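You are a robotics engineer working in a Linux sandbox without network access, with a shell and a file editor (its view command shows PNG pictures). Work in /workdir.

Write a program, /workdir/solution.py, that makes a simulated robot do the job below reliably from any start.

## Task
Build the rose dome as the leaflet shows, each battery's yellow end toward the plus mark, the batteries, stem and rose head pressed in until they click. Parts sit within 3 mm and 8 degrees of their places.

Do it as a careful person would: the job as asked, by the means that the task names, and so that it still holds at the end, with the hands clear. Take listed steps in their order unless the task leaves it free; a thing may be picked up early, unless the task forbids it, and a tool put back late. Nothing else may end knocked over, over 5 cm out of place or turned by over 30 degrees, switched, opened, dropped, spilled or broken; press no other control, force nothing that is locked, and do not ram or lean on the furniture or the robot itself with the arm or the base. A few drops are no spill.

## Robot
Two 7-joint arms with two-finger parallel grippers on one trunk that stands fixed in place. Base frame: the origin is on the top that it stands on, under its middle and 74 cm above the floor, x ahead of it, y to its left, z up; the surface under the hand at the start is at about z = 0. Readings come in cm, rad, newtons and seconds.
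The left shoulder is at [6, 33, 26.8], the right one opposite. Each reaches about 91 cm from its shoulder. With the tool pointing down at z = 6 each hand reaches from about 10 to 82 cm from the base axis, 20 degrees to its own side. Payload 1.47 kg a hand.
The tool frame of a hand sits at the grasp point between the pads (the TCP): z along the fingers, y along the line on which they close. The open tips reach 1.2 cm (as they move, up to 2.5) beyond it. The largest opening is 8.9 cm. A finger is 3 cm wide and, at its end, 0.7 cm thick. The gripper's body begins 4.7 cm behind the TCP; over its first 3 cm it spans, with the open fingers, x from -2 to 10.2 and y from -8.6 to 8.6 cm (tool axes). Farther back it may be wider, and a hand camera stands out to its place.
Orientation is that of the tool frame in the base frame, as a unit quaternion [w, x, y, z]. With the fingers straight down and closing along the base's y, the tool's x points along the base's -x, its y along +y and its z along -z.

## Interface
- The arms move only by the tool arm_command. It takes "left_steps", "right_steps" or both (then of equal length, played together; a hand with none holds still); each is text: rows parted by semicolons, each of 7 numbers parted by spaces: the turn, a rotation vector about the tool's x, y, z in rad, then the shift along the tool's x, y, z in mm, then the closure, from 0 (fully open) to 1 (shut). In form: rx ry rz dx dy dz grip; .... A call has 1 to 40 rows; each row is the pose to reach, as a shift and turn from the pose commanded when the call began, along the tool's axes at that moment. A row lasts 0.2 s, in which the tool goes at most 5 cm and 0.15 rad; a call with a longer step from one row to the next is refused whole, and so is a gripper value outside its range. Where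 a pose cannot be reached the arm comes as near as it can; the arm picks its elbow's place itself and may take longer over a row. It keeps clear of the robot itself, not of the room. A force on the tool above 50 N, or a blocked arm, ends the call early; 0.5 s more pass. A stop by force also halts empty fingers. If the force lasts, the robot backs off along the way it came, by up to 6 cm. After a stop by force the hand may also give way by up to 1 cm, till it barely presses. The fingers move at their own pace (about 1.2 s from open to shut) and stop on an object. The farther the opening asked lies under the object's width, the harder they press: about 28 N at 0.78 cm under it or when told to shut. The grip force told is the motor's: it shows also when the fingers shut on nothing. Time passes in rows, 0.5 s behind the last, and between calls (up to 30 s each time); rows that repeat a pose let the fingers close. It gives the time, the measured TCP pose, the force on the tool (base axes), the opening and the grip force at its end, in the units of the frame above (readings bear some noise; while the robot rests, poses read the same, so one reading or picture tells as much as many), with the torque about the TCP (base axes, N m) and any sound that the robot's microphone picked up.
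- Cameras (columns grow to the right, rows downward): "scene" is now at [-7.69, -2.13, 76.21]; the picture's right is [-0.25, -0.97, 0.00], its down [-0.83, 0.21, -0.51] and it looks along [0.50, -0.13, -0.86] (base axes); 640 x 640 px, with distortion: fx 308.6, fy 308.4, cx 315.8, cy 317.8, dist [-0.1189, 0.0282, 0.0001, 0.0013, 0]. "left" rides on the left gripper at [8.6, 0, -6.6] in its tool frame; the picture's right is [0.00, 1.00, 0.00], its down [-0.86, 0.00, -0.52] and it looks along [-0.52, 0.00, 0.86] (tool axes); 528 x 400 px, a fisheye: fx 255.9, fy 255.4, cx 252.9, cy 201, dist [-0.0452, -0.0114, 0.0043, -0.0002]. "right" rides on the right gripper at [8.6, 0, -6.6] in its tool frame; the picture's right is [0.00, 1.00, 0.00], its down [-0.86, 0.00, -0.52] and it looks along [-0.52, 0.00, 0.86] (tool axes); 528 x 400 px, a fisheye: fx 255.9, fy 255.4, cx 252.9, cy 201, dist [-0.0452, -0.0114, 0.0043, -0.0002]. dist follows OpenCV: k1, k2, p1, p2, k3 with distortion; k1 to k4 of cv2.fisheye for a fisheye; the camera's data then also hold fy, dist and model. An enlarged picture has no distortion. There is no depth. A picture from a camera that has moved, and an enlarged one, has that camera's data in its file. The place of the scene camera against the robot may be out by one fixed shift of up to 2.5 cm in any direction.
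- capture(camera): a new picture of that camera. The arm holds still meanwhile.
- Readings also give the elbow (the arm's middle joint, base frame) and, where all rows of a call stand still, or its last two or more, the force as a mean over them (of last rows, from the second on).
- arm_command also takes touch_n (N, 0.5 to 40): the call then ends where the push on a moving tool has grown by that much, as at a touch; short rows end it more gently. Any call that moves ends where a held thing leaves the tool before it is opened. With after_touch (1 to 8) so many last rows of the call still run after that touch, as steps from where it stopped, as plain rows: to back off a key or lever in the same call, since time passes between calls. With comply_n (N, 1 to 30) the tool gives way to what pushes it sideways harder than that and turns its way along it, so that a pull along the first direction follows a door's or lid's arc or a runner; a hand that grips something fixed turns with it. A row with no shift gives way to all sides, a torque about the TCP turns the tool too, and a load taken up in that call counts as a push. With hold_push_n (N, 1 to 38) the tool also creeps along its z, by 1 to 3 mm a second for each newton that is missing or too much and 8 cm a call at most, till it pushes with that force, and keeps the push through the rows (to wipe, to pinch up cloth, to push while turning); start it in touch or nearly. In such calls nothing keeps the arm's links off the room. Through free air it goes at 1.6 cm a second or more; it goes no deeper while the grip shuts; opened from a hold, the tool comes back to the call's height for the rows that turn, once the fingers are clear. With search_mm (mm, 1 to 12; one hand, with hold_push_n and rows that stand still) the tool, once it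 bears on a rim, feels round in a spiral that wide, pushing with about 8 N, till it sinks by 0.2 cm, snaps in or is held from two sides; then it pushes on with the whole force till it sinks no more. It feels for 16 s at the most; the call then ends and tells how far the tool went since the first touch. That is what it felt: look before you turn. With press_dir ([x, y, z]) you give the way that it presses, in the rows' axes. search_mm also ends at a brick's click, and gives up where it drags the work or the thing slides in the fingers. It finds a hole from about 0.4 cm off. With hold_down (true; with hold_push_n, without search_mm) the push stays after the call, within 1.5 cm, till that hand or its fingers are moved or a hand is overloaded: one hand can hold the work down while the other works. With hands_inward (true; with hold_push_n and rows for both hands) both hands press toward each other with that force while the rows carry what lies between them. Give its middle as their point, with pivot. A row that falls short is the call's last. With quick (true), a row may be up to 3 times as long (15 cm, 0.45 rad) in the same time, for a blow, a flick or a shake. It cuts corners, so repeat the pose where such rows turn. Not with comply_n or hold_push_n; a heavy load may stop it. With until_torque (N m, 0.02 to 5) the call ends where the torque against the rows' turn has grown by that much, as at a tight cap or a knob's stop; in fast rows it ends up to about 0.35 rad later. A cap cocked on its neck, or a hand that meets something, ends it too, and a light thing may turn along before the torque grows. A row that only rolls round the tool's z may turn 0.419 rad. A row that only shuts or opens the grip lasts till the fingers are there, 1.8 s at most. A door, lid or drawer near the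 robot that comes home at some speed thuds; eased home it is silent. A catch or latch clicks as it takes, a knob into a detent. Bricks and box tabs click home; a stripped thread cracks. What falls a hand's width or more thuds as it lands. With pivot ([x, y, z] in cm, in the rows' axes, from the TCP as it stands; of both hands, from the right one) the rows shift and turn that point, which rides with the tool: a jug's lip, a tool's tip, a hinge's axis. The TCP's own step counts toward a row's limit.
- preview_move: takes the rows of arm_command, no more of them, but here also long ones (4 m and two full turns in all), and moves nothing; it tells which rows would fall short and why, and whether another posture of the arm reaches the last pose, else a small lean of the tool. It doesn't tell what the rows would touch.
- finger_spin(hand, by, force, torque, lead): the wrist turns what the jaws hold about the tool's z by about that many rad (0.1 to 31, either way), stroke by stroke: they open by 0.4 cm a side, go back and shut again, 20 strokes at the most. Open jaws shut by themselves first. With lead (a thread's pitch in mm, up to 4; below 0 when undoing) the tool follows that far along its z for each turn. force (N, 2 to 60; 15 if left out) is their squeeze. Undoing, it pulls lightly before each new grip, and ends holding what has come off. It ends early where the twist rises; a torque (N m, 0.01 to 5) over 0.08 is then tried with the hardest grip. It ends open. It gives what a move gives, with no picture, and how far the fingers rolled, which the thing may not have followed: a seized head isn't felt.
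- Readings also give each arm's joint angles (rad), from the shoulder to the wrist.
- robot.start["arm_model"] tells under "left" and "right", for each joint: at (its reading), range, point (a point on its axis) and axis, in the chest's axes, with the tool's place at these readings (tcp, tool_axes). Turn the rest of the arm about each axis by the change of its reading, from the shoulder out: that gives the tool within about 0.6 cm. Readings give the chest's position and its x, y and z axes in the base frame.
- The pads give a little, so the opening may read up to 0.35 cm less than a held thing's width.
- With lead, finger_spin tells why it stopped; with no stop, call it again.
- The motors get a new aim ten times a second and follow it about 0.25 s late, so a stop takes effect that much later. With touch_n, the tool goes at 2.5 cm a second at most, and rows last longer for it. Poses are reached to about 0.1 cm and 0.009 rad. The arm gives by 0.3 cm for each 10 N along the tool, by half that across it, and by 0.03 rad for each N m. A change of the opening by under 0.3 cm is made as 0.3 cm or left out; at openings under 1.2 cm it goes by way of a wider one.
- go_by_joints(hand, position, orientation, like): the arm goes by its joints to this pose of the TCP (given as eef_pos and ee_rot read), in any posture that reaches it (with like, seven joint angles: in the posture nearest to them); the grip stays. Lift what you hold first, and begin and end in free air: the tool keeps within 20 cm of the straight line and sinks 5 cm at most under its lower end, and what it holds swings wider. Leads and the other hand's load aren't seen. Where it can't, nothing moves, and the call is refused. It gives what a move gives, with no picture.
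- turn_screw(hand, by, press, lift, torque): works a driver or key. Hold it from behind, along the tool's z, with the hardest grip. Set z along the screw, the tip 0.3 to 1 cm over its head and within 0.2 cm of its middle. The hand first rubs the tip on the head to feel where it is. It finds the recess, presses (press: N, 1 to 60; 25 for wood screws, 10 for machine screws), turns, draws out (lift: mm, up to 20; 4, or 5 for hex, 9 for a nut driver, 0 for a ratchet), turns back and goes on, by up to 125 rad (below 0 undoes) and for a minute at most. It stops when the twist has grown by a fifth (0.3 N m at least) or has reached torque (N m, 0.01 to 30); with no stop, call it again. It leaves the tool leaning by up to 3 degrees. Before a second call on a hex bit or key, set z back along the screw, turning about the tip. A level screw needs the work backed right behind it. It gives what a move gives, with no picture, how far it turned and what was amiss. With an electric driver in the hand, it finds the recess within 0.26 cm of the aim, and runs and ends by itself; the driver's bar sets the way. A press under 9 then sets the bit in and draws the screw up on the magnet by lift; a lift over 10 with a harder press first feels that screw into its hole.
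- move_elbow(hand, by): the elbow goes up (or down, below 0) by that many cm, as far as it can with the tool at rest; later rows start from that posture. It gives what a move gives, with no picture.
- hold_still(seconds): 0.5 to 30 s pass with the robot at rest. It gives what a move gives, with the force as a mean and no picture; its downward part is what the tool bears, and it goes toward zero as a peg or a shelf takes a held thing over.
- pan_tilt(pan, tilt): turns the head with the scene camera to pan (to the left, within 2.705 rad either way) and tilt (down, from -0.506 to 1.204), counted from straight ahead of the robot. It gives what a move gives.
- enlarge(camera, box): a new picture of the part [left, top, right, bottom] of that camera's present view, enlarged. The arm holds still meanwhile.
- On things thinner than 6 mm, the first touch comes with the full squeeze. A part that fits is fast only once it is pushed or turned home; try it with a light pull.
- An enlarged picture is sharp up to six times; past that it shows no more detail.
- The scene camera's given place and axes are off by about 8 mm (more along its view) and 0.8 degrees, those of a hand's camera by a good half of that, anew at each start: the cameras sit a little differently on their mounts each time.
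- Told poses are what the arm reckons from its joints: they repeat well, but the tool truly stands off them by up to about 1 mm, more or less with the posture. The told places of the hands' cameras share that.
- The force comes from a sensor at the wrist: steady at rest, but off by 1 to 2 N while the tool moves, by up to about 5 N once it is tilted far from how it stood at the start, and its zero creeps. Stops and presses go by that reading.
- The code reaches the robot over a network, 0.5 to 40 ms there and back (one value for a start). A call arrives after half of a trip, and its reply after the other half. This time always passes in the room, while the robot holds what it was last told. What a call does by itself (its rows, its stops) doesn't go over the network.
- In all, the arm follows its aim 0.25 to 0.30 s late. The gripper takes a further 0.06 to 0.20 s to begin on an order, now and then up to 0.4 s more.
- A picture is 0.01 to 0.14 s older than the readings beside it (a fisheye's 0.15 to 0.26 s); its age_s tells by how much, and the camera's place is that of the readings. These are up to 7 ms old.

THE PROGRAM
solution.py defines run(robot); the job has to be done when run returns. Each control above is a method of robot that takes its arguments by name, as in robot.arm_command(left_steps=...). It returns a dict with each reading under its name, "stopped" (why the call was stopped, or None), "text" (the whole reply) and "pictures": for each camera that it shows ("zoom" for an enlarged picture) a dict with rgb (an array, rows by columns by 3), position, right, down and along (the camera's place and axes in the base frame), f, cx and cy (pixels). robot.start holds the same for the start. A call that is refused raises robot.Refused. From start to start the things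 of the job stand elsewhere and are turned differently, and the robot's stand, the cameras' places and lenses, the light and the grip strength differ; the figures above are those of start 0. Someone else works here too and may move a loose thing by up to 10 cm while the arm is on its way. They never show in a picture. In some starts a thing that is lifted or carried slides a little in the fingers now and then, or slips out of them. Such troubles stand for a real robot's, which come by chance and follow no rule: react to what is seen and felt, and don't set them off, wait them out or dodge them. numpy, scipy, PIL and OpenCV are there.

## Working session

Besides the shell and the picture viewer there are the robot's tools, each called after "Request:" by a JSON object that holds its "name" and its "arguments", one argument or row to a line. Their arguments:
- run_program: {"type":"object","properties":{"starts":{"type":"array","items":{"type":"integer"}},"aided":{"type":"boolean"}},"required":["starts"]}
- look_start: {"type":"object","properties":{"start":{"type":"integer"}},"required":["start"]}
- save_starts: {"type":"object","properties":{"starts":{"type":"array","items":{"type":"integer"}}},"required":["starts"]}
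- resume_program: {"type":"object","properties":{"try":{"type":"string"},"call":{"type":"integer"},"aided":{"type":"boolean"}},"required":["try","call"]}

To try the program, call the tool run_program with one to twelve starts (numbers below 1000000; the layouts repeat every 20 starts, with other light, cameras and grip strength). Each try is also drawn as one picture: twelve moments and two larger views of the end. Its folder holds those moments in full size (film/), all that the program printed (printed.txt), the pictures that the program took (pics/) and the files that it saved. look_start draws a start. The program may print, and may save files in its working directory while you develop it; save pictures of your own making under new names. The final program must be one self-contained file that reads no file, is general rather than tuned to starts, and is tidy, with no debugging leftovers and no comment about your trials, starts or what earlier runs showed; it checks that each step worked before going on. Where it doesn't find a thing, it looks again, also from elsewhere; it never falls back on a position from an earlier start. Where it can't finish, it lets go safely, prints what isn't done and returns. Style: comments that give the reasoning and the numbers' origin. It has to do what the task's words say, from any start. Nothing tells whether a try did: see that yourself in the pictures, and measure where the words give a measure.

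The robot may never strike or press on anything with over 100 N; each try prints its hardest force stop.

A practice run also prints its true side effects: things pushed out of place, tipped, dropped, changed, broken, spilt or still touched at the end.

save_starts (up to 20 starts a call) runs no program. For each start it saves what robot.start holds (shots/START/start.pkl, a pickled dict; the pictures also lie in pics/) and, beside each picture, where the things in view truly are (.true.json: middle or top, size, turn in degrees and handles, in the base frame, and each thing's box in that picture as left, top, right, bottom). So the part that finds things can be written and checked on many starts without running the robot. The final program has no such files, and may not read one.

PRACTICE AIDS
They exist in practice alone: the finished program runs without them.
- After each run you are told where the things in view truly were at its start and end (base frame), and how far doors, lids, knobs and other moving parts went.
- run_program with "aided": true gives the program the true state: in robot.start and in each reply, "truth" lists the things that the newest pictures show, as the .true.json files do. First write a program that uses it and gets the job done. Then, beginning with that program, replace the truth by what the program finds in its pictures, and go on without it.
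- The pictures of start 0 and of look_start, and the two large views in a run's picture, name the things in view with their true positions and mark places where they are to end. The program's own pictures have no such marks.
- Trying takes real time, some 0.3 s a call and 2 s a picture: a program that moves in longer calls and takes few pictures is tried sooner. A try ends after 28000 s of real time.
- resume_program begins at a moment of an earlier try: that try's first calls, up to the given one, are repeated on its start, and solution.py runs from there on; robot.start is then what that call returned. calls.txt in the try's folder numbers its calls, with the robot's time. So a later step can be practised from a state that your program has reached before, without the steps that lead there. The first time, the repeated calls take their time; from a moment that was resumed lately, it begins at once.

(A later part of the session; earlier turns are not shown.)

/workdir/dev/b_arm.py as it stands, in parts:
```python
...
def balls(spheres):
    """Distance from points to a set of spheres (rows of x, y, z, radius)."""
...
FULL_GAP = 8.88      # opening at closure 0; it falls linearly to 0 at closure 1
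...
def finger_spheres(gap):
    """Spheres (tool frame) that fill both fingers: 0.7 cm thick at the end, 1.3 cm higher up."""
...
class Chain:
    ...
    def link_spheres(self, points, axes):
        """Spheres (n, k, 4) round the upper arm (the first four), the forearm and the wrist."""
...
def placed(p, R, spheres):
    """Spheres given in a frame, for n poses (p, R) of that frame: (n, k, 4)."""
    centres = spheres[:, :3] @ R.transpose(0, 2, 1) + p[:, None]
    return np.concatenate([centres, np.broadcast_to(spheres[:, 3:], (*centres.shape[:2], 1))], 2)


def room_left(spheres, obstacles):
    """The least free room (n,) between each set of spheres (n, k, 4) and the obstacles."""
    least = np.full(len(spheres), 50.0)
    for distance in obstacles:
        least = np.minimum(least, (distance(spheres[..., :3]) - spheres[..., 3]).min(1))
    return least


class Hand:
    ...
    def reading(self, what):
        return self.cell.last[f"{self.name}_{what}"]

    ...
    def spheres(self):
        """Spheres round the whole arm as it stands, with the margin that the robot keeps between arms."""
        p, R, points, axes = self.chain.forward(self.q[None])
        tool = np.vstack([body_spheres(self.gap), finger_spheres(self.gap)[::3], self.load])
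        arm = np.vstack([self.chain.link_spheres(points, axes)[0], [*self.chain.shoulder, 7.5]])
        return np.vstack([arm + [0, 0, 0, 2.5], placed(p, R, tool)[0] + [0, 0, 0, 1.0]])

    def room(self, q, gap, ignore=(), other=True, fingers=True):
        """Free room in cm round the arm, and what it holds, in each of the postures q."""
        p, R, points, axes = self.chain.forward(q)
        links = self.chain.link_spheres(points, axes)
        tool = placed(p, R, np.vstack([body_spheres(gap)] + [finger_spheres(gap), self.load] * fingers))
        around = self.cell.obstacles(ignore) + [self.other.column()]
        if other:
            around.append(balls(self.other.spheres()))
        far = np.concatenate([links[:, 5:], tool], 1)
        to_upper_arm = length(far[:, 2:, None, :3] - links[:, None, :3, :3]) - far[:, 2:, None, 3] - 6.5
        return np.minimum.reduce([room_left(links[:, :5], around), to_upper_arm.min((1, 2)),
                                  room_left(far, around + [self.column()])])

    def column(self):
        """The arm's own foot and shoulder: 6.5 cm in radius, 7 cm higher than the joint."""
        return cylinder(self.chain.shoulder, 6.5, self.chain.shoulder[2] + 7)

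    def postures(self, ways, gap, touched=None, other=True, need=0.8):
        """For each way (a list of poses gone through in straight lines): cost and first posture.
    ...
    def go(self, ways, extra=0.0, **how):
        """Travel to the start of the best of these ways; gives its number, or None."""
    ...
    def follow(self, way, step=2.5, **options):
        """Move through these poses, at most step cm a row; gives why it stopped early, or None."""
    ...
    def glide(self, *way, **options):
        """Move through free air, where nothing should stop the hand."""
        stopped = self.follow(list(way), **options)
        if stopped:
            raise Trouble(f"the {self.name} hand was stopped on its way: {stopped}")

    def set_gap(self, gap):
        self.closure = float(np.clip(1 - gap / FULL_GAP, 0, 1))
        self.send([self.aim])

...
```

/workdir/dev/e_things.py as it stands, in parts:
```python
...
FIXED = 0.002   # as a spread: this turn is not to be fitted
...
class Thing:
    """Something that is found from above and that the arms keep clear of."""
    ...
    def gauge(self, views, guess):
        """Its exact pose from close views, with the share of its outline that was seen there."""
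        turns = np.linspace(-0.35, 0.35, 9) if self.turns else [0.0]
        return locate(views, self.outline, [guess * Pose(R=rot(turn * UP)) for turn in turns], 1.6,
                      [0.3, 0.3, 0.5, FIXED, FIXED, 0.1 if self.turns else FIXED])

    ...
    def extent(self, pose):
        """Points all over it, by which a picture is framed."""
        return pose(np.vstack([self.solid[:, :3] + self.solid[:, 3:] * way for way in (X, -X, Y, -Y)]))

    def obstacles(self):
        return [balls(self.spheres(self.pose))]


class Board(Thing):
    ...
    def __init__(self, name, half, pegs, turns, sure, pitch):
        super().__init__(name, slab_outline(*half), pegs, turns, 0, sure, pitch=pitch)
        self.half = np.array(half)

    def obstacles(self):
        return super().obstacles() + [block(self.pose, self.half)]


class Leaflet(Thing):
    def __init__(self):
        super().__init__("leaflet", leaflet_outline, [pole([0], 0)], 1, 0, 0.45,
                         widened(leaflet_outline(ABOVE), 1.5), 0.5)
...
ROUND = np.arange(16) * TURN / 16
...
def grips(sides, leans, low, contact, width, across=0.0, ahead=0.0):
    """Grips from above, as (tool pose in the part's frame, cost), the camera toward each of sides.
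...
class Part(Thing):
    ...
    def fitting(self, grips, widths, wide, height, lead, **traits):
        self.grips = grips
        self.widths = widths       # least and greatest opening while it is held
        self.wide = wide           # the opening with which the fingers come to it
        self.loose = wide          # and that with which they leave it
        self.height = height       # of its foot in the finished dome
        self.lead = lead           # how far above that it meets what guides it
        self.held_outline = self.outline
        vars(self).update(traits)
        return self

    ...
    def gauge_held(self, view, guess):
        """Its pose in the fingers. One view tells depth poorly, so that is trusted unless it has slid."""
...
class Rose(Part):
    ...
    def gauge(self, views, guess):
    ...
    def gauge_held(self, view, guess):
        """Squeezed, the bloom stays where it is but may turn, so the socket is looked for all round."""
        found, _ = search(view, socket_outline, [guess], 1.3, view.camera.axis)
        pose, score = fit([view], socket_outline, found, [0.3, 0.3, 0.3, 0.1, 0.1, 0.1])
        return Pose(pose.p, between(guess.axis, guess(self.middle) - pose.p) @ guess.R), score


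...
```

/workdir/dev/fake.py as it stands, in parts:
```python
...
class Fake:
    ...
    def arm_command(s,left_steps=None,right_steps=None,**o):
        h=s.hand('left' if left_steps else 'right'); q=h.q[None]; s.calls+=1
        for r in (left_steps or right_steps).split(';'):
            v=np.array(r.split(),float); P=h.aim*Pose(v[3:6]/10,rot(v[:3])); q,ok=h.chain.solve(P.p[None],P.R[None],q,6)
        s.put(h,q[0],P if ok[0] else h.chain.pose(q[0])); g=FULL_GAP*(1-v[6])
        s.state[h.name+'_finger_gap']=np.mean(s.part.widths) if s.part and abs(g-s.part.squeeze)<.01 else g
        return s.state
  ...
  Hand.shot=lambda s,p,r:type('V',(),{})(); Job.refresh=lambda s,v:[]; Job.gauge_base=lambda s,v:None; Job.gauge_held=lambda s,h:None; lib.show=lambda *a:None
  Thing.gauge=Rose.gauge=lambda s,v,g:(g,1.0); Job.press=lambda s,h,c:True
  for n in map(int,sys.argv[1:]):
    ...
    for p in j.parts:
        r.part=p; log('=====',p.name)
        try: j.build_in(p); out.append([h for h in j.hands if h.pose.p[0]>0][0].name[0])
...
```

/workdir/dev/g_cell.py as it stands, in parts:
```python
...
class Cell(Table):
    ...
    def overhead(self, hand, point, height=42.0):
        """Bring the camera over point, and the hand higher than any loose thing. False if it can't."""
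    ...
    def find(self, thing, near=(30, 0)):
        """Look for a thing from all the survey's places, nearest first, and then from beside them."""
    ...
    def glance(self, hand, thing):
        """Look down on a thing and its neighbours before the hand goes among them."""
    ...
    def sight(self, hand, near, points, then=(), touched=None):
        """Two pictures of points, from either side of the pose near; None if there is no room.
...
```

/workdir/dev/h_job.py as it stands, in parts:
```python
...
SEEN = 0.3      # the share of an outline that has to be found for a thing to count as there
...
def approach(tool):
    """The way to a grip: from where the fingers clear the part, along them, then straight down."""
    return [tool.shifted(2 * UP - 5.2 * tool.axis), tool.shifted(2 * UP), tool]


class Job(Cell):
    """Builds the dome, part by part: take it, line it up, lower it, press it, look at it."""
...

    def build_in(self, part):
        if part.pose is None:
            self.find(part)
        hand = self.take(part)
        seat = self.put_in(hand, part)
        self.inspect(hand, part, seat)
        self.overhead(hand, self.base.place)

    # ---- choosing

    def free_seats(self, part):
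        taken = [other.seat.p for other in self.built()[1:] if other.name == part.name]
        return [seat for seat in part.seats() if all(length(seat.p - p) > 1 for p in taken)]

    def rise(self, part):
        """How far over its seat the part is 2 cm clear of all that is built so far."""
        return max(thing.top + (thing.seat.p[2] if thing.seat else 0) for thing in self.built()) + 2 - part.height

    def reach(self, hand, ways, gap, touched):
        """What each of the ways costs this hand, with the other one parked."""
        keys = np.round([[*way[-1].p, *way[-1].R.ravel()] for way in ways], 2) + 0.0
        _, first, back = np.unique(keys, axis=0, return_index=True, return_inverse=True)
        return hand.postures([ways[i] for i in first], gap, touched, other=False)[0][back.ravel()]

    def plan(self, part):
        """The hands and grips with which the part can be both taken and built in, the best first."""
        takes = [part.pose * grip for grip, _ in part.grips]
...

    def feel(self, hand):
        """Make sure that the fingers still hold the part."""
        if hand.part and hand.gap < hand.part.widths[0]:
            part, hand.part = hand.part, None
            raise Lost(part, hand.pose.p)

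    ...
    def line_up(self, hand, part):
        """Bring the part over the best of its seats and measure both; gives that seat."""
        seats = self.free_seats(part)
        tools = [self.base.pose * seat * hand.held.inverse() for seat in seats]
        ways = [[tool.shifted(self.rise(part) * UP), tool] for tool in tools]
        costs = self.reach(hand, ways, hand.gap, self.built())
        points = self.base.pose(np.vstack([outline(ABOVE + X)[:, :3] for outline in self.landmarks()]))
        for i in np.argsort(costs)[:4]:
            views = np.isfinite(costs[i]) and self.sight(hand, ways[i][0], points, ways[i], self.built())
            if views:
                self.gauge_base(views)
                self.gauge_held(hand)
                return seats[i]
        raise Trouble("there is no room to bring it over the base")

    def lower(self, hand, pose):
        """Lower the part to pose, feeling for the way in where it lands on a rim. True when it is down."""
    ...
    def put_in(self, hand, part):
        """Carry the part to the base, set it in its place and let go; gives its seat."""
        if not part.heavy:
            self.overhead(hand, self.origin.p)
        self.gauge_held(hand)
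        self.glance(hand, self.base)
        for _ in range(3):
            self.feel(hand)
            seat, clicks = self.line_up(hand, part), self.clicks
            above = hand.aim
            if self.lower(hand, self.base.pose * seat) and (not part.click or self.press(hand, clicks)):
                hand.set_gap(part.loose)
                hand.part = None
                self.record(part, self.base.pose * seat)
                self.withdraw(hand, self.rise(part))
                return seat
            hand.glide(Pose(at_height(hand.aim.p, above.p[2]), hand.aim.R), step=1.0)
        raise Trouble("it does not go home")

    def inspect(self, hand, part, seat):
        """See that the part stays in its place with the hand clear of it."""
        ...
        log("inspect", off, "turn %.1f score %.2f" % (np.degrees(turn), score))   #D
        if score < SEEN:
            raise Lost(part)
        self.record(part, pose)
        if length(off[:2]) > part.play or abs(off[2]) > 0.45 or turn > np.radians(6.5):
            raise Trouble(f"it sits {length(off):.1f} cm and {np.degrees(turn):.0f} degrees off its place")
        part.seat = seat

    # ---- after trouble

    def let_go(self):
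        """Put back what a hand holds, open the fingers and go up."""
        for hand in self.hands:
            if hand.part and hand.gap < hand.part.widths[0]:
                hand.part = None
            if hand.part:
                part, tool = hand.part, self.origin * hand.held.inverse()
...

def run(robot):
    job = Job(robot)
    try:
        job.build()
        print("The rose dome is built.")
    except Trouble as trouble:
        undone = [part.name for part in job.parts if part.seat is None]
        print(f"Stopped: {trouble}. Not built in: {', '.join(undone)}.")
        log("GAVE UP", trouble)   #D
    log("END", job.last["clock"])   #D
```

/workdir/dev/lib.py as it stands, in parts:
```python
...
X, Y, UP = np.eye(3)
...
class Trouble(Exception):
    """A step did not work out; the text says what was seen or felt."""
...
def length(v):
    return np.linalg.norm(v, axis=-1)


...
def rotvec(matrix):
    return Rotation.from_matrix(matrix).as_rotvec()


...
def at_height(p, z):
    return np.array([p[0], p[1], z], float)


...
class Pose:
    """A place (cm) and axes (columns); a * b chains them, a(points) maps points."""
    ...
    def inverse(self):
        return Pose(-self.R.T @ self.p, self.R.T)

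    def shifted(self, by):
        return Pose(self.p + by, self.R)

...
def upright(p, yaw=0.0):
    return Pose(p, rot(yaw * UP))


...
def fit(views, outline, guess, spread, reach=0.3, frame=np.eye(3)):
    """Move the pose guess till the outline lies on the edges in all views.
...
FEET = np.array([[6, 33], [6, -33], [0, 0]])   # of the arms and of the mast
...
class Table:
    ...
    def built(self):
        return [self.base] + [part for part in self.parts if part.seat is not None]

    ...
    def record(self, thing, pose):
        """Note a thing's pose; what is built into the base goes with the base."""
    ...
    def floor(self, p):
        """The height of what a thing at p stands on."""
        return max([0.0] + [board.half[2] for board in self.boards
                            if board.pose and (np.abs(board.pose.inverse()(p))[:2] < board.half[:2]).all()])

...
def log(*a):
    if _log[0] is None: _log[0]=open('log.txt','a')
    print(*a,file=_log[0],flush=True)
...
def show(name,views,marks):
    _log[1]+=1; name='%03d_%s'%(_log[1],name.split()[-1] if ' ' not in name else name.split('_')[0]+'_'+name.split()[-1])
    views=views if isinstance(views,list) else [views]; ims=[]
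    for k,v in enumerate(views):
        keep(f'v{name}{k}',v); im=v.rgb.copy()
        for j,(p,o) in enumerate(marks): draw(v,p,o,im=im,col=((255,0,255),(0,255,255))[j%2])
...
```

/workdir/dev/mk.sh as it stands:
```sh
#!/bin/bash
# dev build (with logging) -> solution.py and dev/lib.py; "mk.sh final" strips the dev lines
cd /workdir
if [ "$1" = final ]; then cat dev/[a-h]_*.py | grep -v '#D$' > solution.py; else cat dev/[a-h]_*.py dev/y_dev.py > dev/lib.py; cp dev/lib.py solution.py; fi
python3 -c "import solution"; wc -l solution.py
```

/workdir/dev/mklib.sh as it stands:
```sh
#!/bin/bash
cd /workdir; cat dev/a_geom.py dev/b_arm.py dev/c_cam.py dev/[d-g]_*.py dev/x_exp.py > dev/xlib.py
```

```bash
cd /workdir; python3 - <<'E'
import sys; sys.path.insert(0,'dev'); from ed import *
sub('b_arm.py','''        around = self.cell.obstacles(ignore) + [self.other.column()]
        if other:
            around.append(balls(self.other.spheres()))
''','''        around = self.cell.obstacles(ignore) + [self.other.column(), balls(self.other.spheres()[:None if other else 1])]
''')
sub('b_arm.py','''        """Spheres round the whole arm as it stands, with the margin that the robot keeps between arms."""''','''        """Spheres round the arm from the shoulder out, with the margin that the robot keeps between arms."""''')
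sub('b_arm.py','np.vstack([self.chain.link_spheres(points, axes)[0], [*self.chain.shoulder, 7.5]])','np.vstack([[*self.chain.shoulder, 7.5], self.chain.link_spheres(points, axes)[0]])')
sub('e_things.py','''        self.half = np.array(half)

''','''        self.half = np.array(half)

    def from_scan(self, pose, view):
        """Fingers pass close by its edges and pegs, so the scan's coarse steps are not good enough."""
        pose = super().from_scan(pose, view)
        exact, score = fit([view], self.outline, pose, [0.4, 0.4, FIXED, FIXED, FIXED, 0.04], 0.8)
        return exact if score > 0.3 else pose

''')
sub('e_things.py','''        self.held_outline = self.outline
''','''        self.held_outline = self.outline
        self.tries = np.zeros(len(grips))   # how often each grip has come to nothing
''')
f='h_job.py'
cut(f,'    def build_in(self','    # ---- choosing','''    def build_in(self, part):
        if part.pose is None:
            self.find(part)
        hand = self.take(part, self.ways_in)
        if hand is None:
            self.make_way(part)
            hand = self.take(part, self.ways_in)
        if hand is None:
            raise Trouble("no hand has room to take it and build it in")
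        seat = self.put_in(hand, part)
        self.inspect(hand, part, seat)
        self.overhead(hand, self.base.place)

    def make_way(self, part):
        """Set a neighbour aside that is in the way, or else the part itself, for a better grip."""
        loose = sorted((other for other in self.parts if other.pose and not other.seat and other is not self.stem),
                       key=lambda other: length(other.place - part.place))
        in_the_way = [other for other in loose[:4] if other is not part and self.plan(part, self.ways_in(part), [other])]
        for other in in_the_way + [part] * (part in loose):
            log("MAKE WAY", other.name)   #D
            hand = self.take(other, self.ways_aside)
            if hand:
                self.gauge_held(hand)
                return self.set_down(hand, self.ways_aside(other))

''')
cut(f,'    def reach(self','    def feel(self','''    def ways_in(self, part):
        """The part's last stretch to each of its seats."""
        seats = [self.base.pose * seat for seat in self.free_seats(part)]
        return [[seat.shifted(self.rise(part) * UP), seat] for seat in seats]

    def ways_aside(self, part):
        """Its last stretch to a bare patch of the table, near by and in easy reach, in eight turns."""
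        pose = part.pose or self.origin
        place = pose(part.middle)
        spots = np.mgrid[20:51:2.5, -50:51:2.5, 1:2].reshape(3, -1).T
        # Tall things need a wider berth than flat ones: the gripper's body is 8 cm wider than the fingers.
        room = np.min([np.minimum(distance(spots), distance(spots + 9 * UP) - 8 * (distance(spots + 9 * UP) < 14))
                       for distance in self.obstacles([part])[1:]], 0)
        room = np.minimum(room, length(spots[:, None, :2] - FEET).min(1) - 15)
        spot = spots[(np.minimum(room, part.core + 8) - 0.05 * length(spots - place)).argmax()]
        turned_round = [upright(at_height(spot, -self.floor(place)), turn) * Pose(-at_height(place, 0)) * pose
                        for turn in ROUND[::2]]
        return [[end.shifted(6 * UP), end] for end in turned_round]

    def reach(self, hand, ways, gap, touched):
        """What each of the tool's ways costs this hand, with the other one parked."""
        keys = np.round([[*way[-1].p, *way[-1].R.ravel()] for way in ways], 2) + 0.0
        _, first, back = np.unique(keys, axis=0, return_index=True, return_inverse=True)
        return hand.postures([ways[i] for i in first], gap, touched, other=False)[0][back.ravel()]

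    def touched(self, part):
        """What the hand comes near on purpose when it takes the part."""
        return [part] + self.built() * bool(length((part.place - self.base.place)[:2]) < 4)

    def finger_room(self, part, ignore=()):
        """For each grip, the room round the fingers while they close."""
        fingers = np.vstack([finger_spheres(gap) for gap in np.linspace(np.mean(part.widths), part.wide, 3)])
        takes = [part.pose * grip for grip, _ in part.grips]
        # Raised by 0.45 cm, so that what the part stands on does not count as being in the way.
        spheres = placed(np.array([take.p + 0.45 * UP for take in takes]), np.array([take.R for take in takes]), fingers)
        return room_left(spheres, self.obstacles(self.touched(part) + list(ignore)))

    def plan(self, part, ends, ignore=()):
        """The hands and grips (by number) that can take the part and bring it down one of the ways ends, the best first."""
        takes = [approach(part.pose * grip)[::2] for grip, _ in part.grips]
        puts = [[pose * grip for pose in way] for grip, _ in part.grips for way in ends]
        room = self.finger_room(part, ignore)
        own = np.array([cost for _, cost in part.grips]) + 12 * np.maximum(0, 0.55 - room) + 2.5 * part.tries
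        own[room < -0.15] = np.inf
        options = []
        for hand in self.hands:
            costs = own + self.reach(hand, takes, part.wide, self.touched(part) + list(ignore))
            if np.isfinite(costs).any():
                costs += self.reach(hand, puts, np.mean(part.widths), self.built()).reshape(len(takes), -1).min(1)
                options += [(cost, hand, k) for k, cost in enumerate(costs) if np.isfinite(cost)]
        options.sort(key=lambda option: option[0])
        log("plan", part.name, len(options), [(round(c, 1), h.name[0], round(float(np.arcsin(-part.grips[k][0].R[2, 0])), 2), room[k].round(2)) for c, h, k in options[:3]])   #D
        return [option[1:] for option in options]

    # ---- taking

    def take(self, part, ends):
        """Look at the part, grip it and lift it; gives the hand, or None if there is no room for that.

        ends(part) gives the ways down which the part is to go afterwards.
        """
        options = self.plan(part, ends(part))
        self.glance(options[0][0] if options else self.hands[int(part.place[1] < 0)], part)
        for _ in range(3):
            before, room = part.pose, self.finger_room(part)
            for hand, k in self.plan(part, ends(part))[:6]:
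                hand.set_gap(part.wide)
                grip = part.grips[k][0]
                way = approach(before * grip)[::2]
                views = self.sight(hand, way[0], part.extent(before), way, self.touched(part))
                if views:
                    break
            else:
                return None
            pose, score = part.gauge(views, before)
            show(f"take_{part.name}", views, [(pose, part.outline)])   #D
            log("gauge", pose.p, "moved", pose.p - before.p, "yaw %.1f tilt %.1f score %.2f" % (np.degrees(pose.yaw), np.degrees(pose.tilt), score))   #D
            if score < SEEN:
                part.tries[k] += 1
                raise Trouble("from close by it is not where it was seen")
            self.record(part, pose)
            # The grip was chosen for the rough pose; it holds good if the exact one is much the same.
            if (length(pose(grip.p) - before(grip.p)) < 1.2 and length(rotvec(pose.R @ before.R.T)) < 0.4
                    and self.finger_room(part)[k] > min(0.3, room[k] - 0.1)):
                break
        part.tries[k] += 1
        hover, over, tool = approach(part.pose * grip)
        hand.glide(hover)
        if hand.follow([over, tool], step=0.5, touch_n=5) and hand.pose.p[2] - tool.p[2] > 0.25:
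            raise Trouble("the fingers met something on their way down")
        hand.set_gap(part.squeeze)
        log("closed", hand.gap, hand.reading("finger_force"), "off", hand.pose.p - tool.p, "F", hand.force)   #D
        if not part.widths[0] < hand.gap < part.widths[1]:
            raise Trouble(f"the fingers closed to {hand.gap:.1f} cm, which is not its width")
        hand.part, hand.held, self.origin = part, hand.pose.inverse() * part.pose, part.pose
        self.record(part, None)
        hand.glide(over, hover, step=1.2)
        self.feel(hand)
        if not part.heavy:
            self.overhead(hand, self.origin.p)
        return hand

''')
cut(f,'''        seats = self.free_seats(part)
        tools''','        costs = self.reach','''        seats = self.free_seats(part)
        ways = [[pose * hand.held.inverse() for pose in way] for way in self.ways_in(part)]
''')
sub(f,'''        if not part.heavy:
            self.overhead(hand, self.origin.p)
        self.gauge_held(hand)
        self.glance''','''        self.gauge_held(hand)
        self.glance''')
cut(f,'    # ---- after trouble','def run(robot)','''    # ---- putting aside

    def set_down(self, hand, ends):
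        """Put what the hand holds down at the end of one of these ways of the part, and go up."""
        part = hand.part
        chosen = hand.go([[pose * hand.held.inverse() for pose in way] for way in ends], touched=self.boards)
        if chosen is None:
            raise Trouble(f"there is no room to put the {part.name} down")
        self.lower(hand, ends[chosen][-1])
        self.record(part, hand.pose * hand.held)
        hand.set_gap(part.wide)
        hand.part = None
        hand.glide(*approach(hand.aim)[1::-1], step=1.5)
        self.overhead(hand, part.place)

    def let_go(self):
        """After trouble: put back what a hand holds, open the fingers and go up."""
        for hand in self.hands:
            if hand.part and hand.gap < hand.part.widths[0]:
                hand.part = None
            if hand.part:
                hand.follow([hand.aim.shifted(UP)])
                self.set_down(hand, [[self.origin.shifted(6 * UP), self.origin]])
            elif hand.pose.p[2] < 28:
                hand.set_gap(min(hand.gap + 1.2, FULL_GAP))
                hand.follow(approach(hand.aim)[1::-1], step=1.5)
                self.overhead(hand, hand.pose.p)


''')
E
dev/mk.sh; export OMP_NUM_THREADS=1 OPENBLAS_NUM_THREADS=1; sed -i 's/r.part=p; log/log/; s/s.part and abs(g-s.part.squeeze)<.01/s.part and abs(g-s.part.squeeze)<.01/' dev/fake.py; python3 - <<'E'
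s=open('/workdir/dev/fake.py').read()
s=s.replace("  Thing.gauge=","  tk=Job.take\n  def take(s,p,e): s.robot.part=p; return tk(s,p,e)\n  Job.take=take\n  Thing.gauge=")
open('/workdir/dev/fake.py','w').write(s)
E
(python3 dev/fake.py 4 6 0 > /tmp/f0.txt 2>&1 &  python3 dev/fake.py 10 14 15 18 > /tmp/f1.txt 2>&1; wait); cat /tmp/f0.txt /tmp/f1.txt | cut -c1-250; grep -A6 "MAKE" /tmp/fake*.txt | cut -c1-150
```

```text
1966 solution.py
4 23s 95 157 l l l l l l l l l r r
6 26s 107 168 r r l l l l l l l r r
0 23s 114 157 l r l r l r r r l r r
10 23s 116 168 r r r r l l l r l r l
14 23s 117 157 l r r r l r l l r r l
15 23s 109 157 r r r r l r l l l r l
18 22s 106 157 l r r r l l l l l r l
/tmp/fake10.txt:MAKE WAY rose head
/tmp/fake10.txt-plan rose head 16 [(1.8, 'l', 1.13, 0.85), (2.1, 'l', 1.31, 0.78), (2.2, 'l', 0.96, 0.96)]
/tmp/fake10.txt-glance rose head left [56.62 45.58  2.24] missing []
/tmp/fake10.txt-plan rose head 16 [(1.9, 'l', 1.13, 0.85), (2.2, 'l', 1.31, 0.78), (2.2, 'l', 0.96, 0.96)]
/tmp/fake10.txt-gauge [60.55 44.46  1.29] moved [0. 0. 0.] yaw -15.9 tilt 77.0 score 1.00
/tmp/fake10.txt-closed 4.95 0.0 off [0. 0. 0.] F [0. 0. 0.]
/tmp/fake10.txt-lowered [-0.   0.  -0.5] F [0. 0. 0.] M [0.0, 0.0, 0.0] 4.95
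--
/tmp/fake6.txt:MAKE WAY rose head
/tmp/fake6.txt-plan rose head 13 [(3.7, 'l', 0.79, 0.65), (3.8, 'r', 0.61, 0.54), (4.0, 'l', 0.96, 0.78)]
/tmp/fake6.txt-glance rose head left [19.02 23.36  2.24] missing []
/tmp/fake6.txt-plan rose head 13 [(3.7, 'l', 0.79, 0.65), (3.8, 'r', 0.61, 0.54), (4.0, 'l', 0.96, 0.78)]
/tmp/fake6.txt-gauge [14.94 23.11  1.29] moved [0. 0. 0.] yaw -176.4 tilt 77.0 score 1.00
/tmp/fake6.txt-closed 4.95 0.1 off [0. 0. 0.] F [0. 0. 0.]
/tmp/fake6.txt-lowered [-0.   0.  -0.5] F [0. 0. 0.] M [0.0, 0.0, 0.0] 4.95
```

```bash
cd /workdir && ls dev runs | head -80 && wc -l dev/*.py
```

```text
dev:
__pycache__
a_geom.py
b_arm.py
c_cam.py
cal0.py
d_parts.py
dims.py
dims2.py
e_things.py
ed.py
f_table.py
fake.py
g_cell.py
h_job.py
leaf0.py
lib.py
lib0.py
mk.sh
mklib.sh
mkx.sh
mont.py
mosaic.py
rose0.py
scan0.py
scan1.py
survey_prog.py
truth.py
x_exp.py
xlib.py
y_dev.py

runs:
002_start2
003_start2
004_start1
005_start2
006_start2
007_start10
008_start10
009_start11
010_start11
011_start0
011_start14
012_start7
013_start12
014_start12
015_start12
016_start12
017_start12
018_start12
019_start12
020_start12
021_start12
022_start12
023_start12
024_start12
025_start12
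026_start20
026_start21
026_start22
026_start23
026_start24
026_start25
026_start26
026_start27
026_start28
026_start29
027_start30
027_start31
027_start33
027_start34
027_start35
027_start36
027_start37
027_start38
027_start39
028_start3
029_start3
   124 dev/a_geom.py
   409 dev/b_arm.py
   302 dev/c_cam.py
    30 dev/cal0.py
   148 dev/d_parts.py
    23 dev/dims.py
    17 dev/dims2.py
   325 dev/e_things.py
     4 dev/ed.py
   107 dev/f_table.py
    60 dev/fake.py
   158 dev/g_cell.py
   362 dev/h_job.py
    48 dev/leaf0.py
  1966 dev/lib.py
    63 dev/lib0.py
    12 dev/mont.py
    12 dev/mosaic.py
    38 dev/rose0.py
    36 dev/scan0.py
    22 dev/scan1.py
   944 dev/survey_prog.py
     7 dev/truth.py
   175 dev/x_exp.py
  1392 dev/xlib.py
    31 dev/y_dev.py
  6815 total
```

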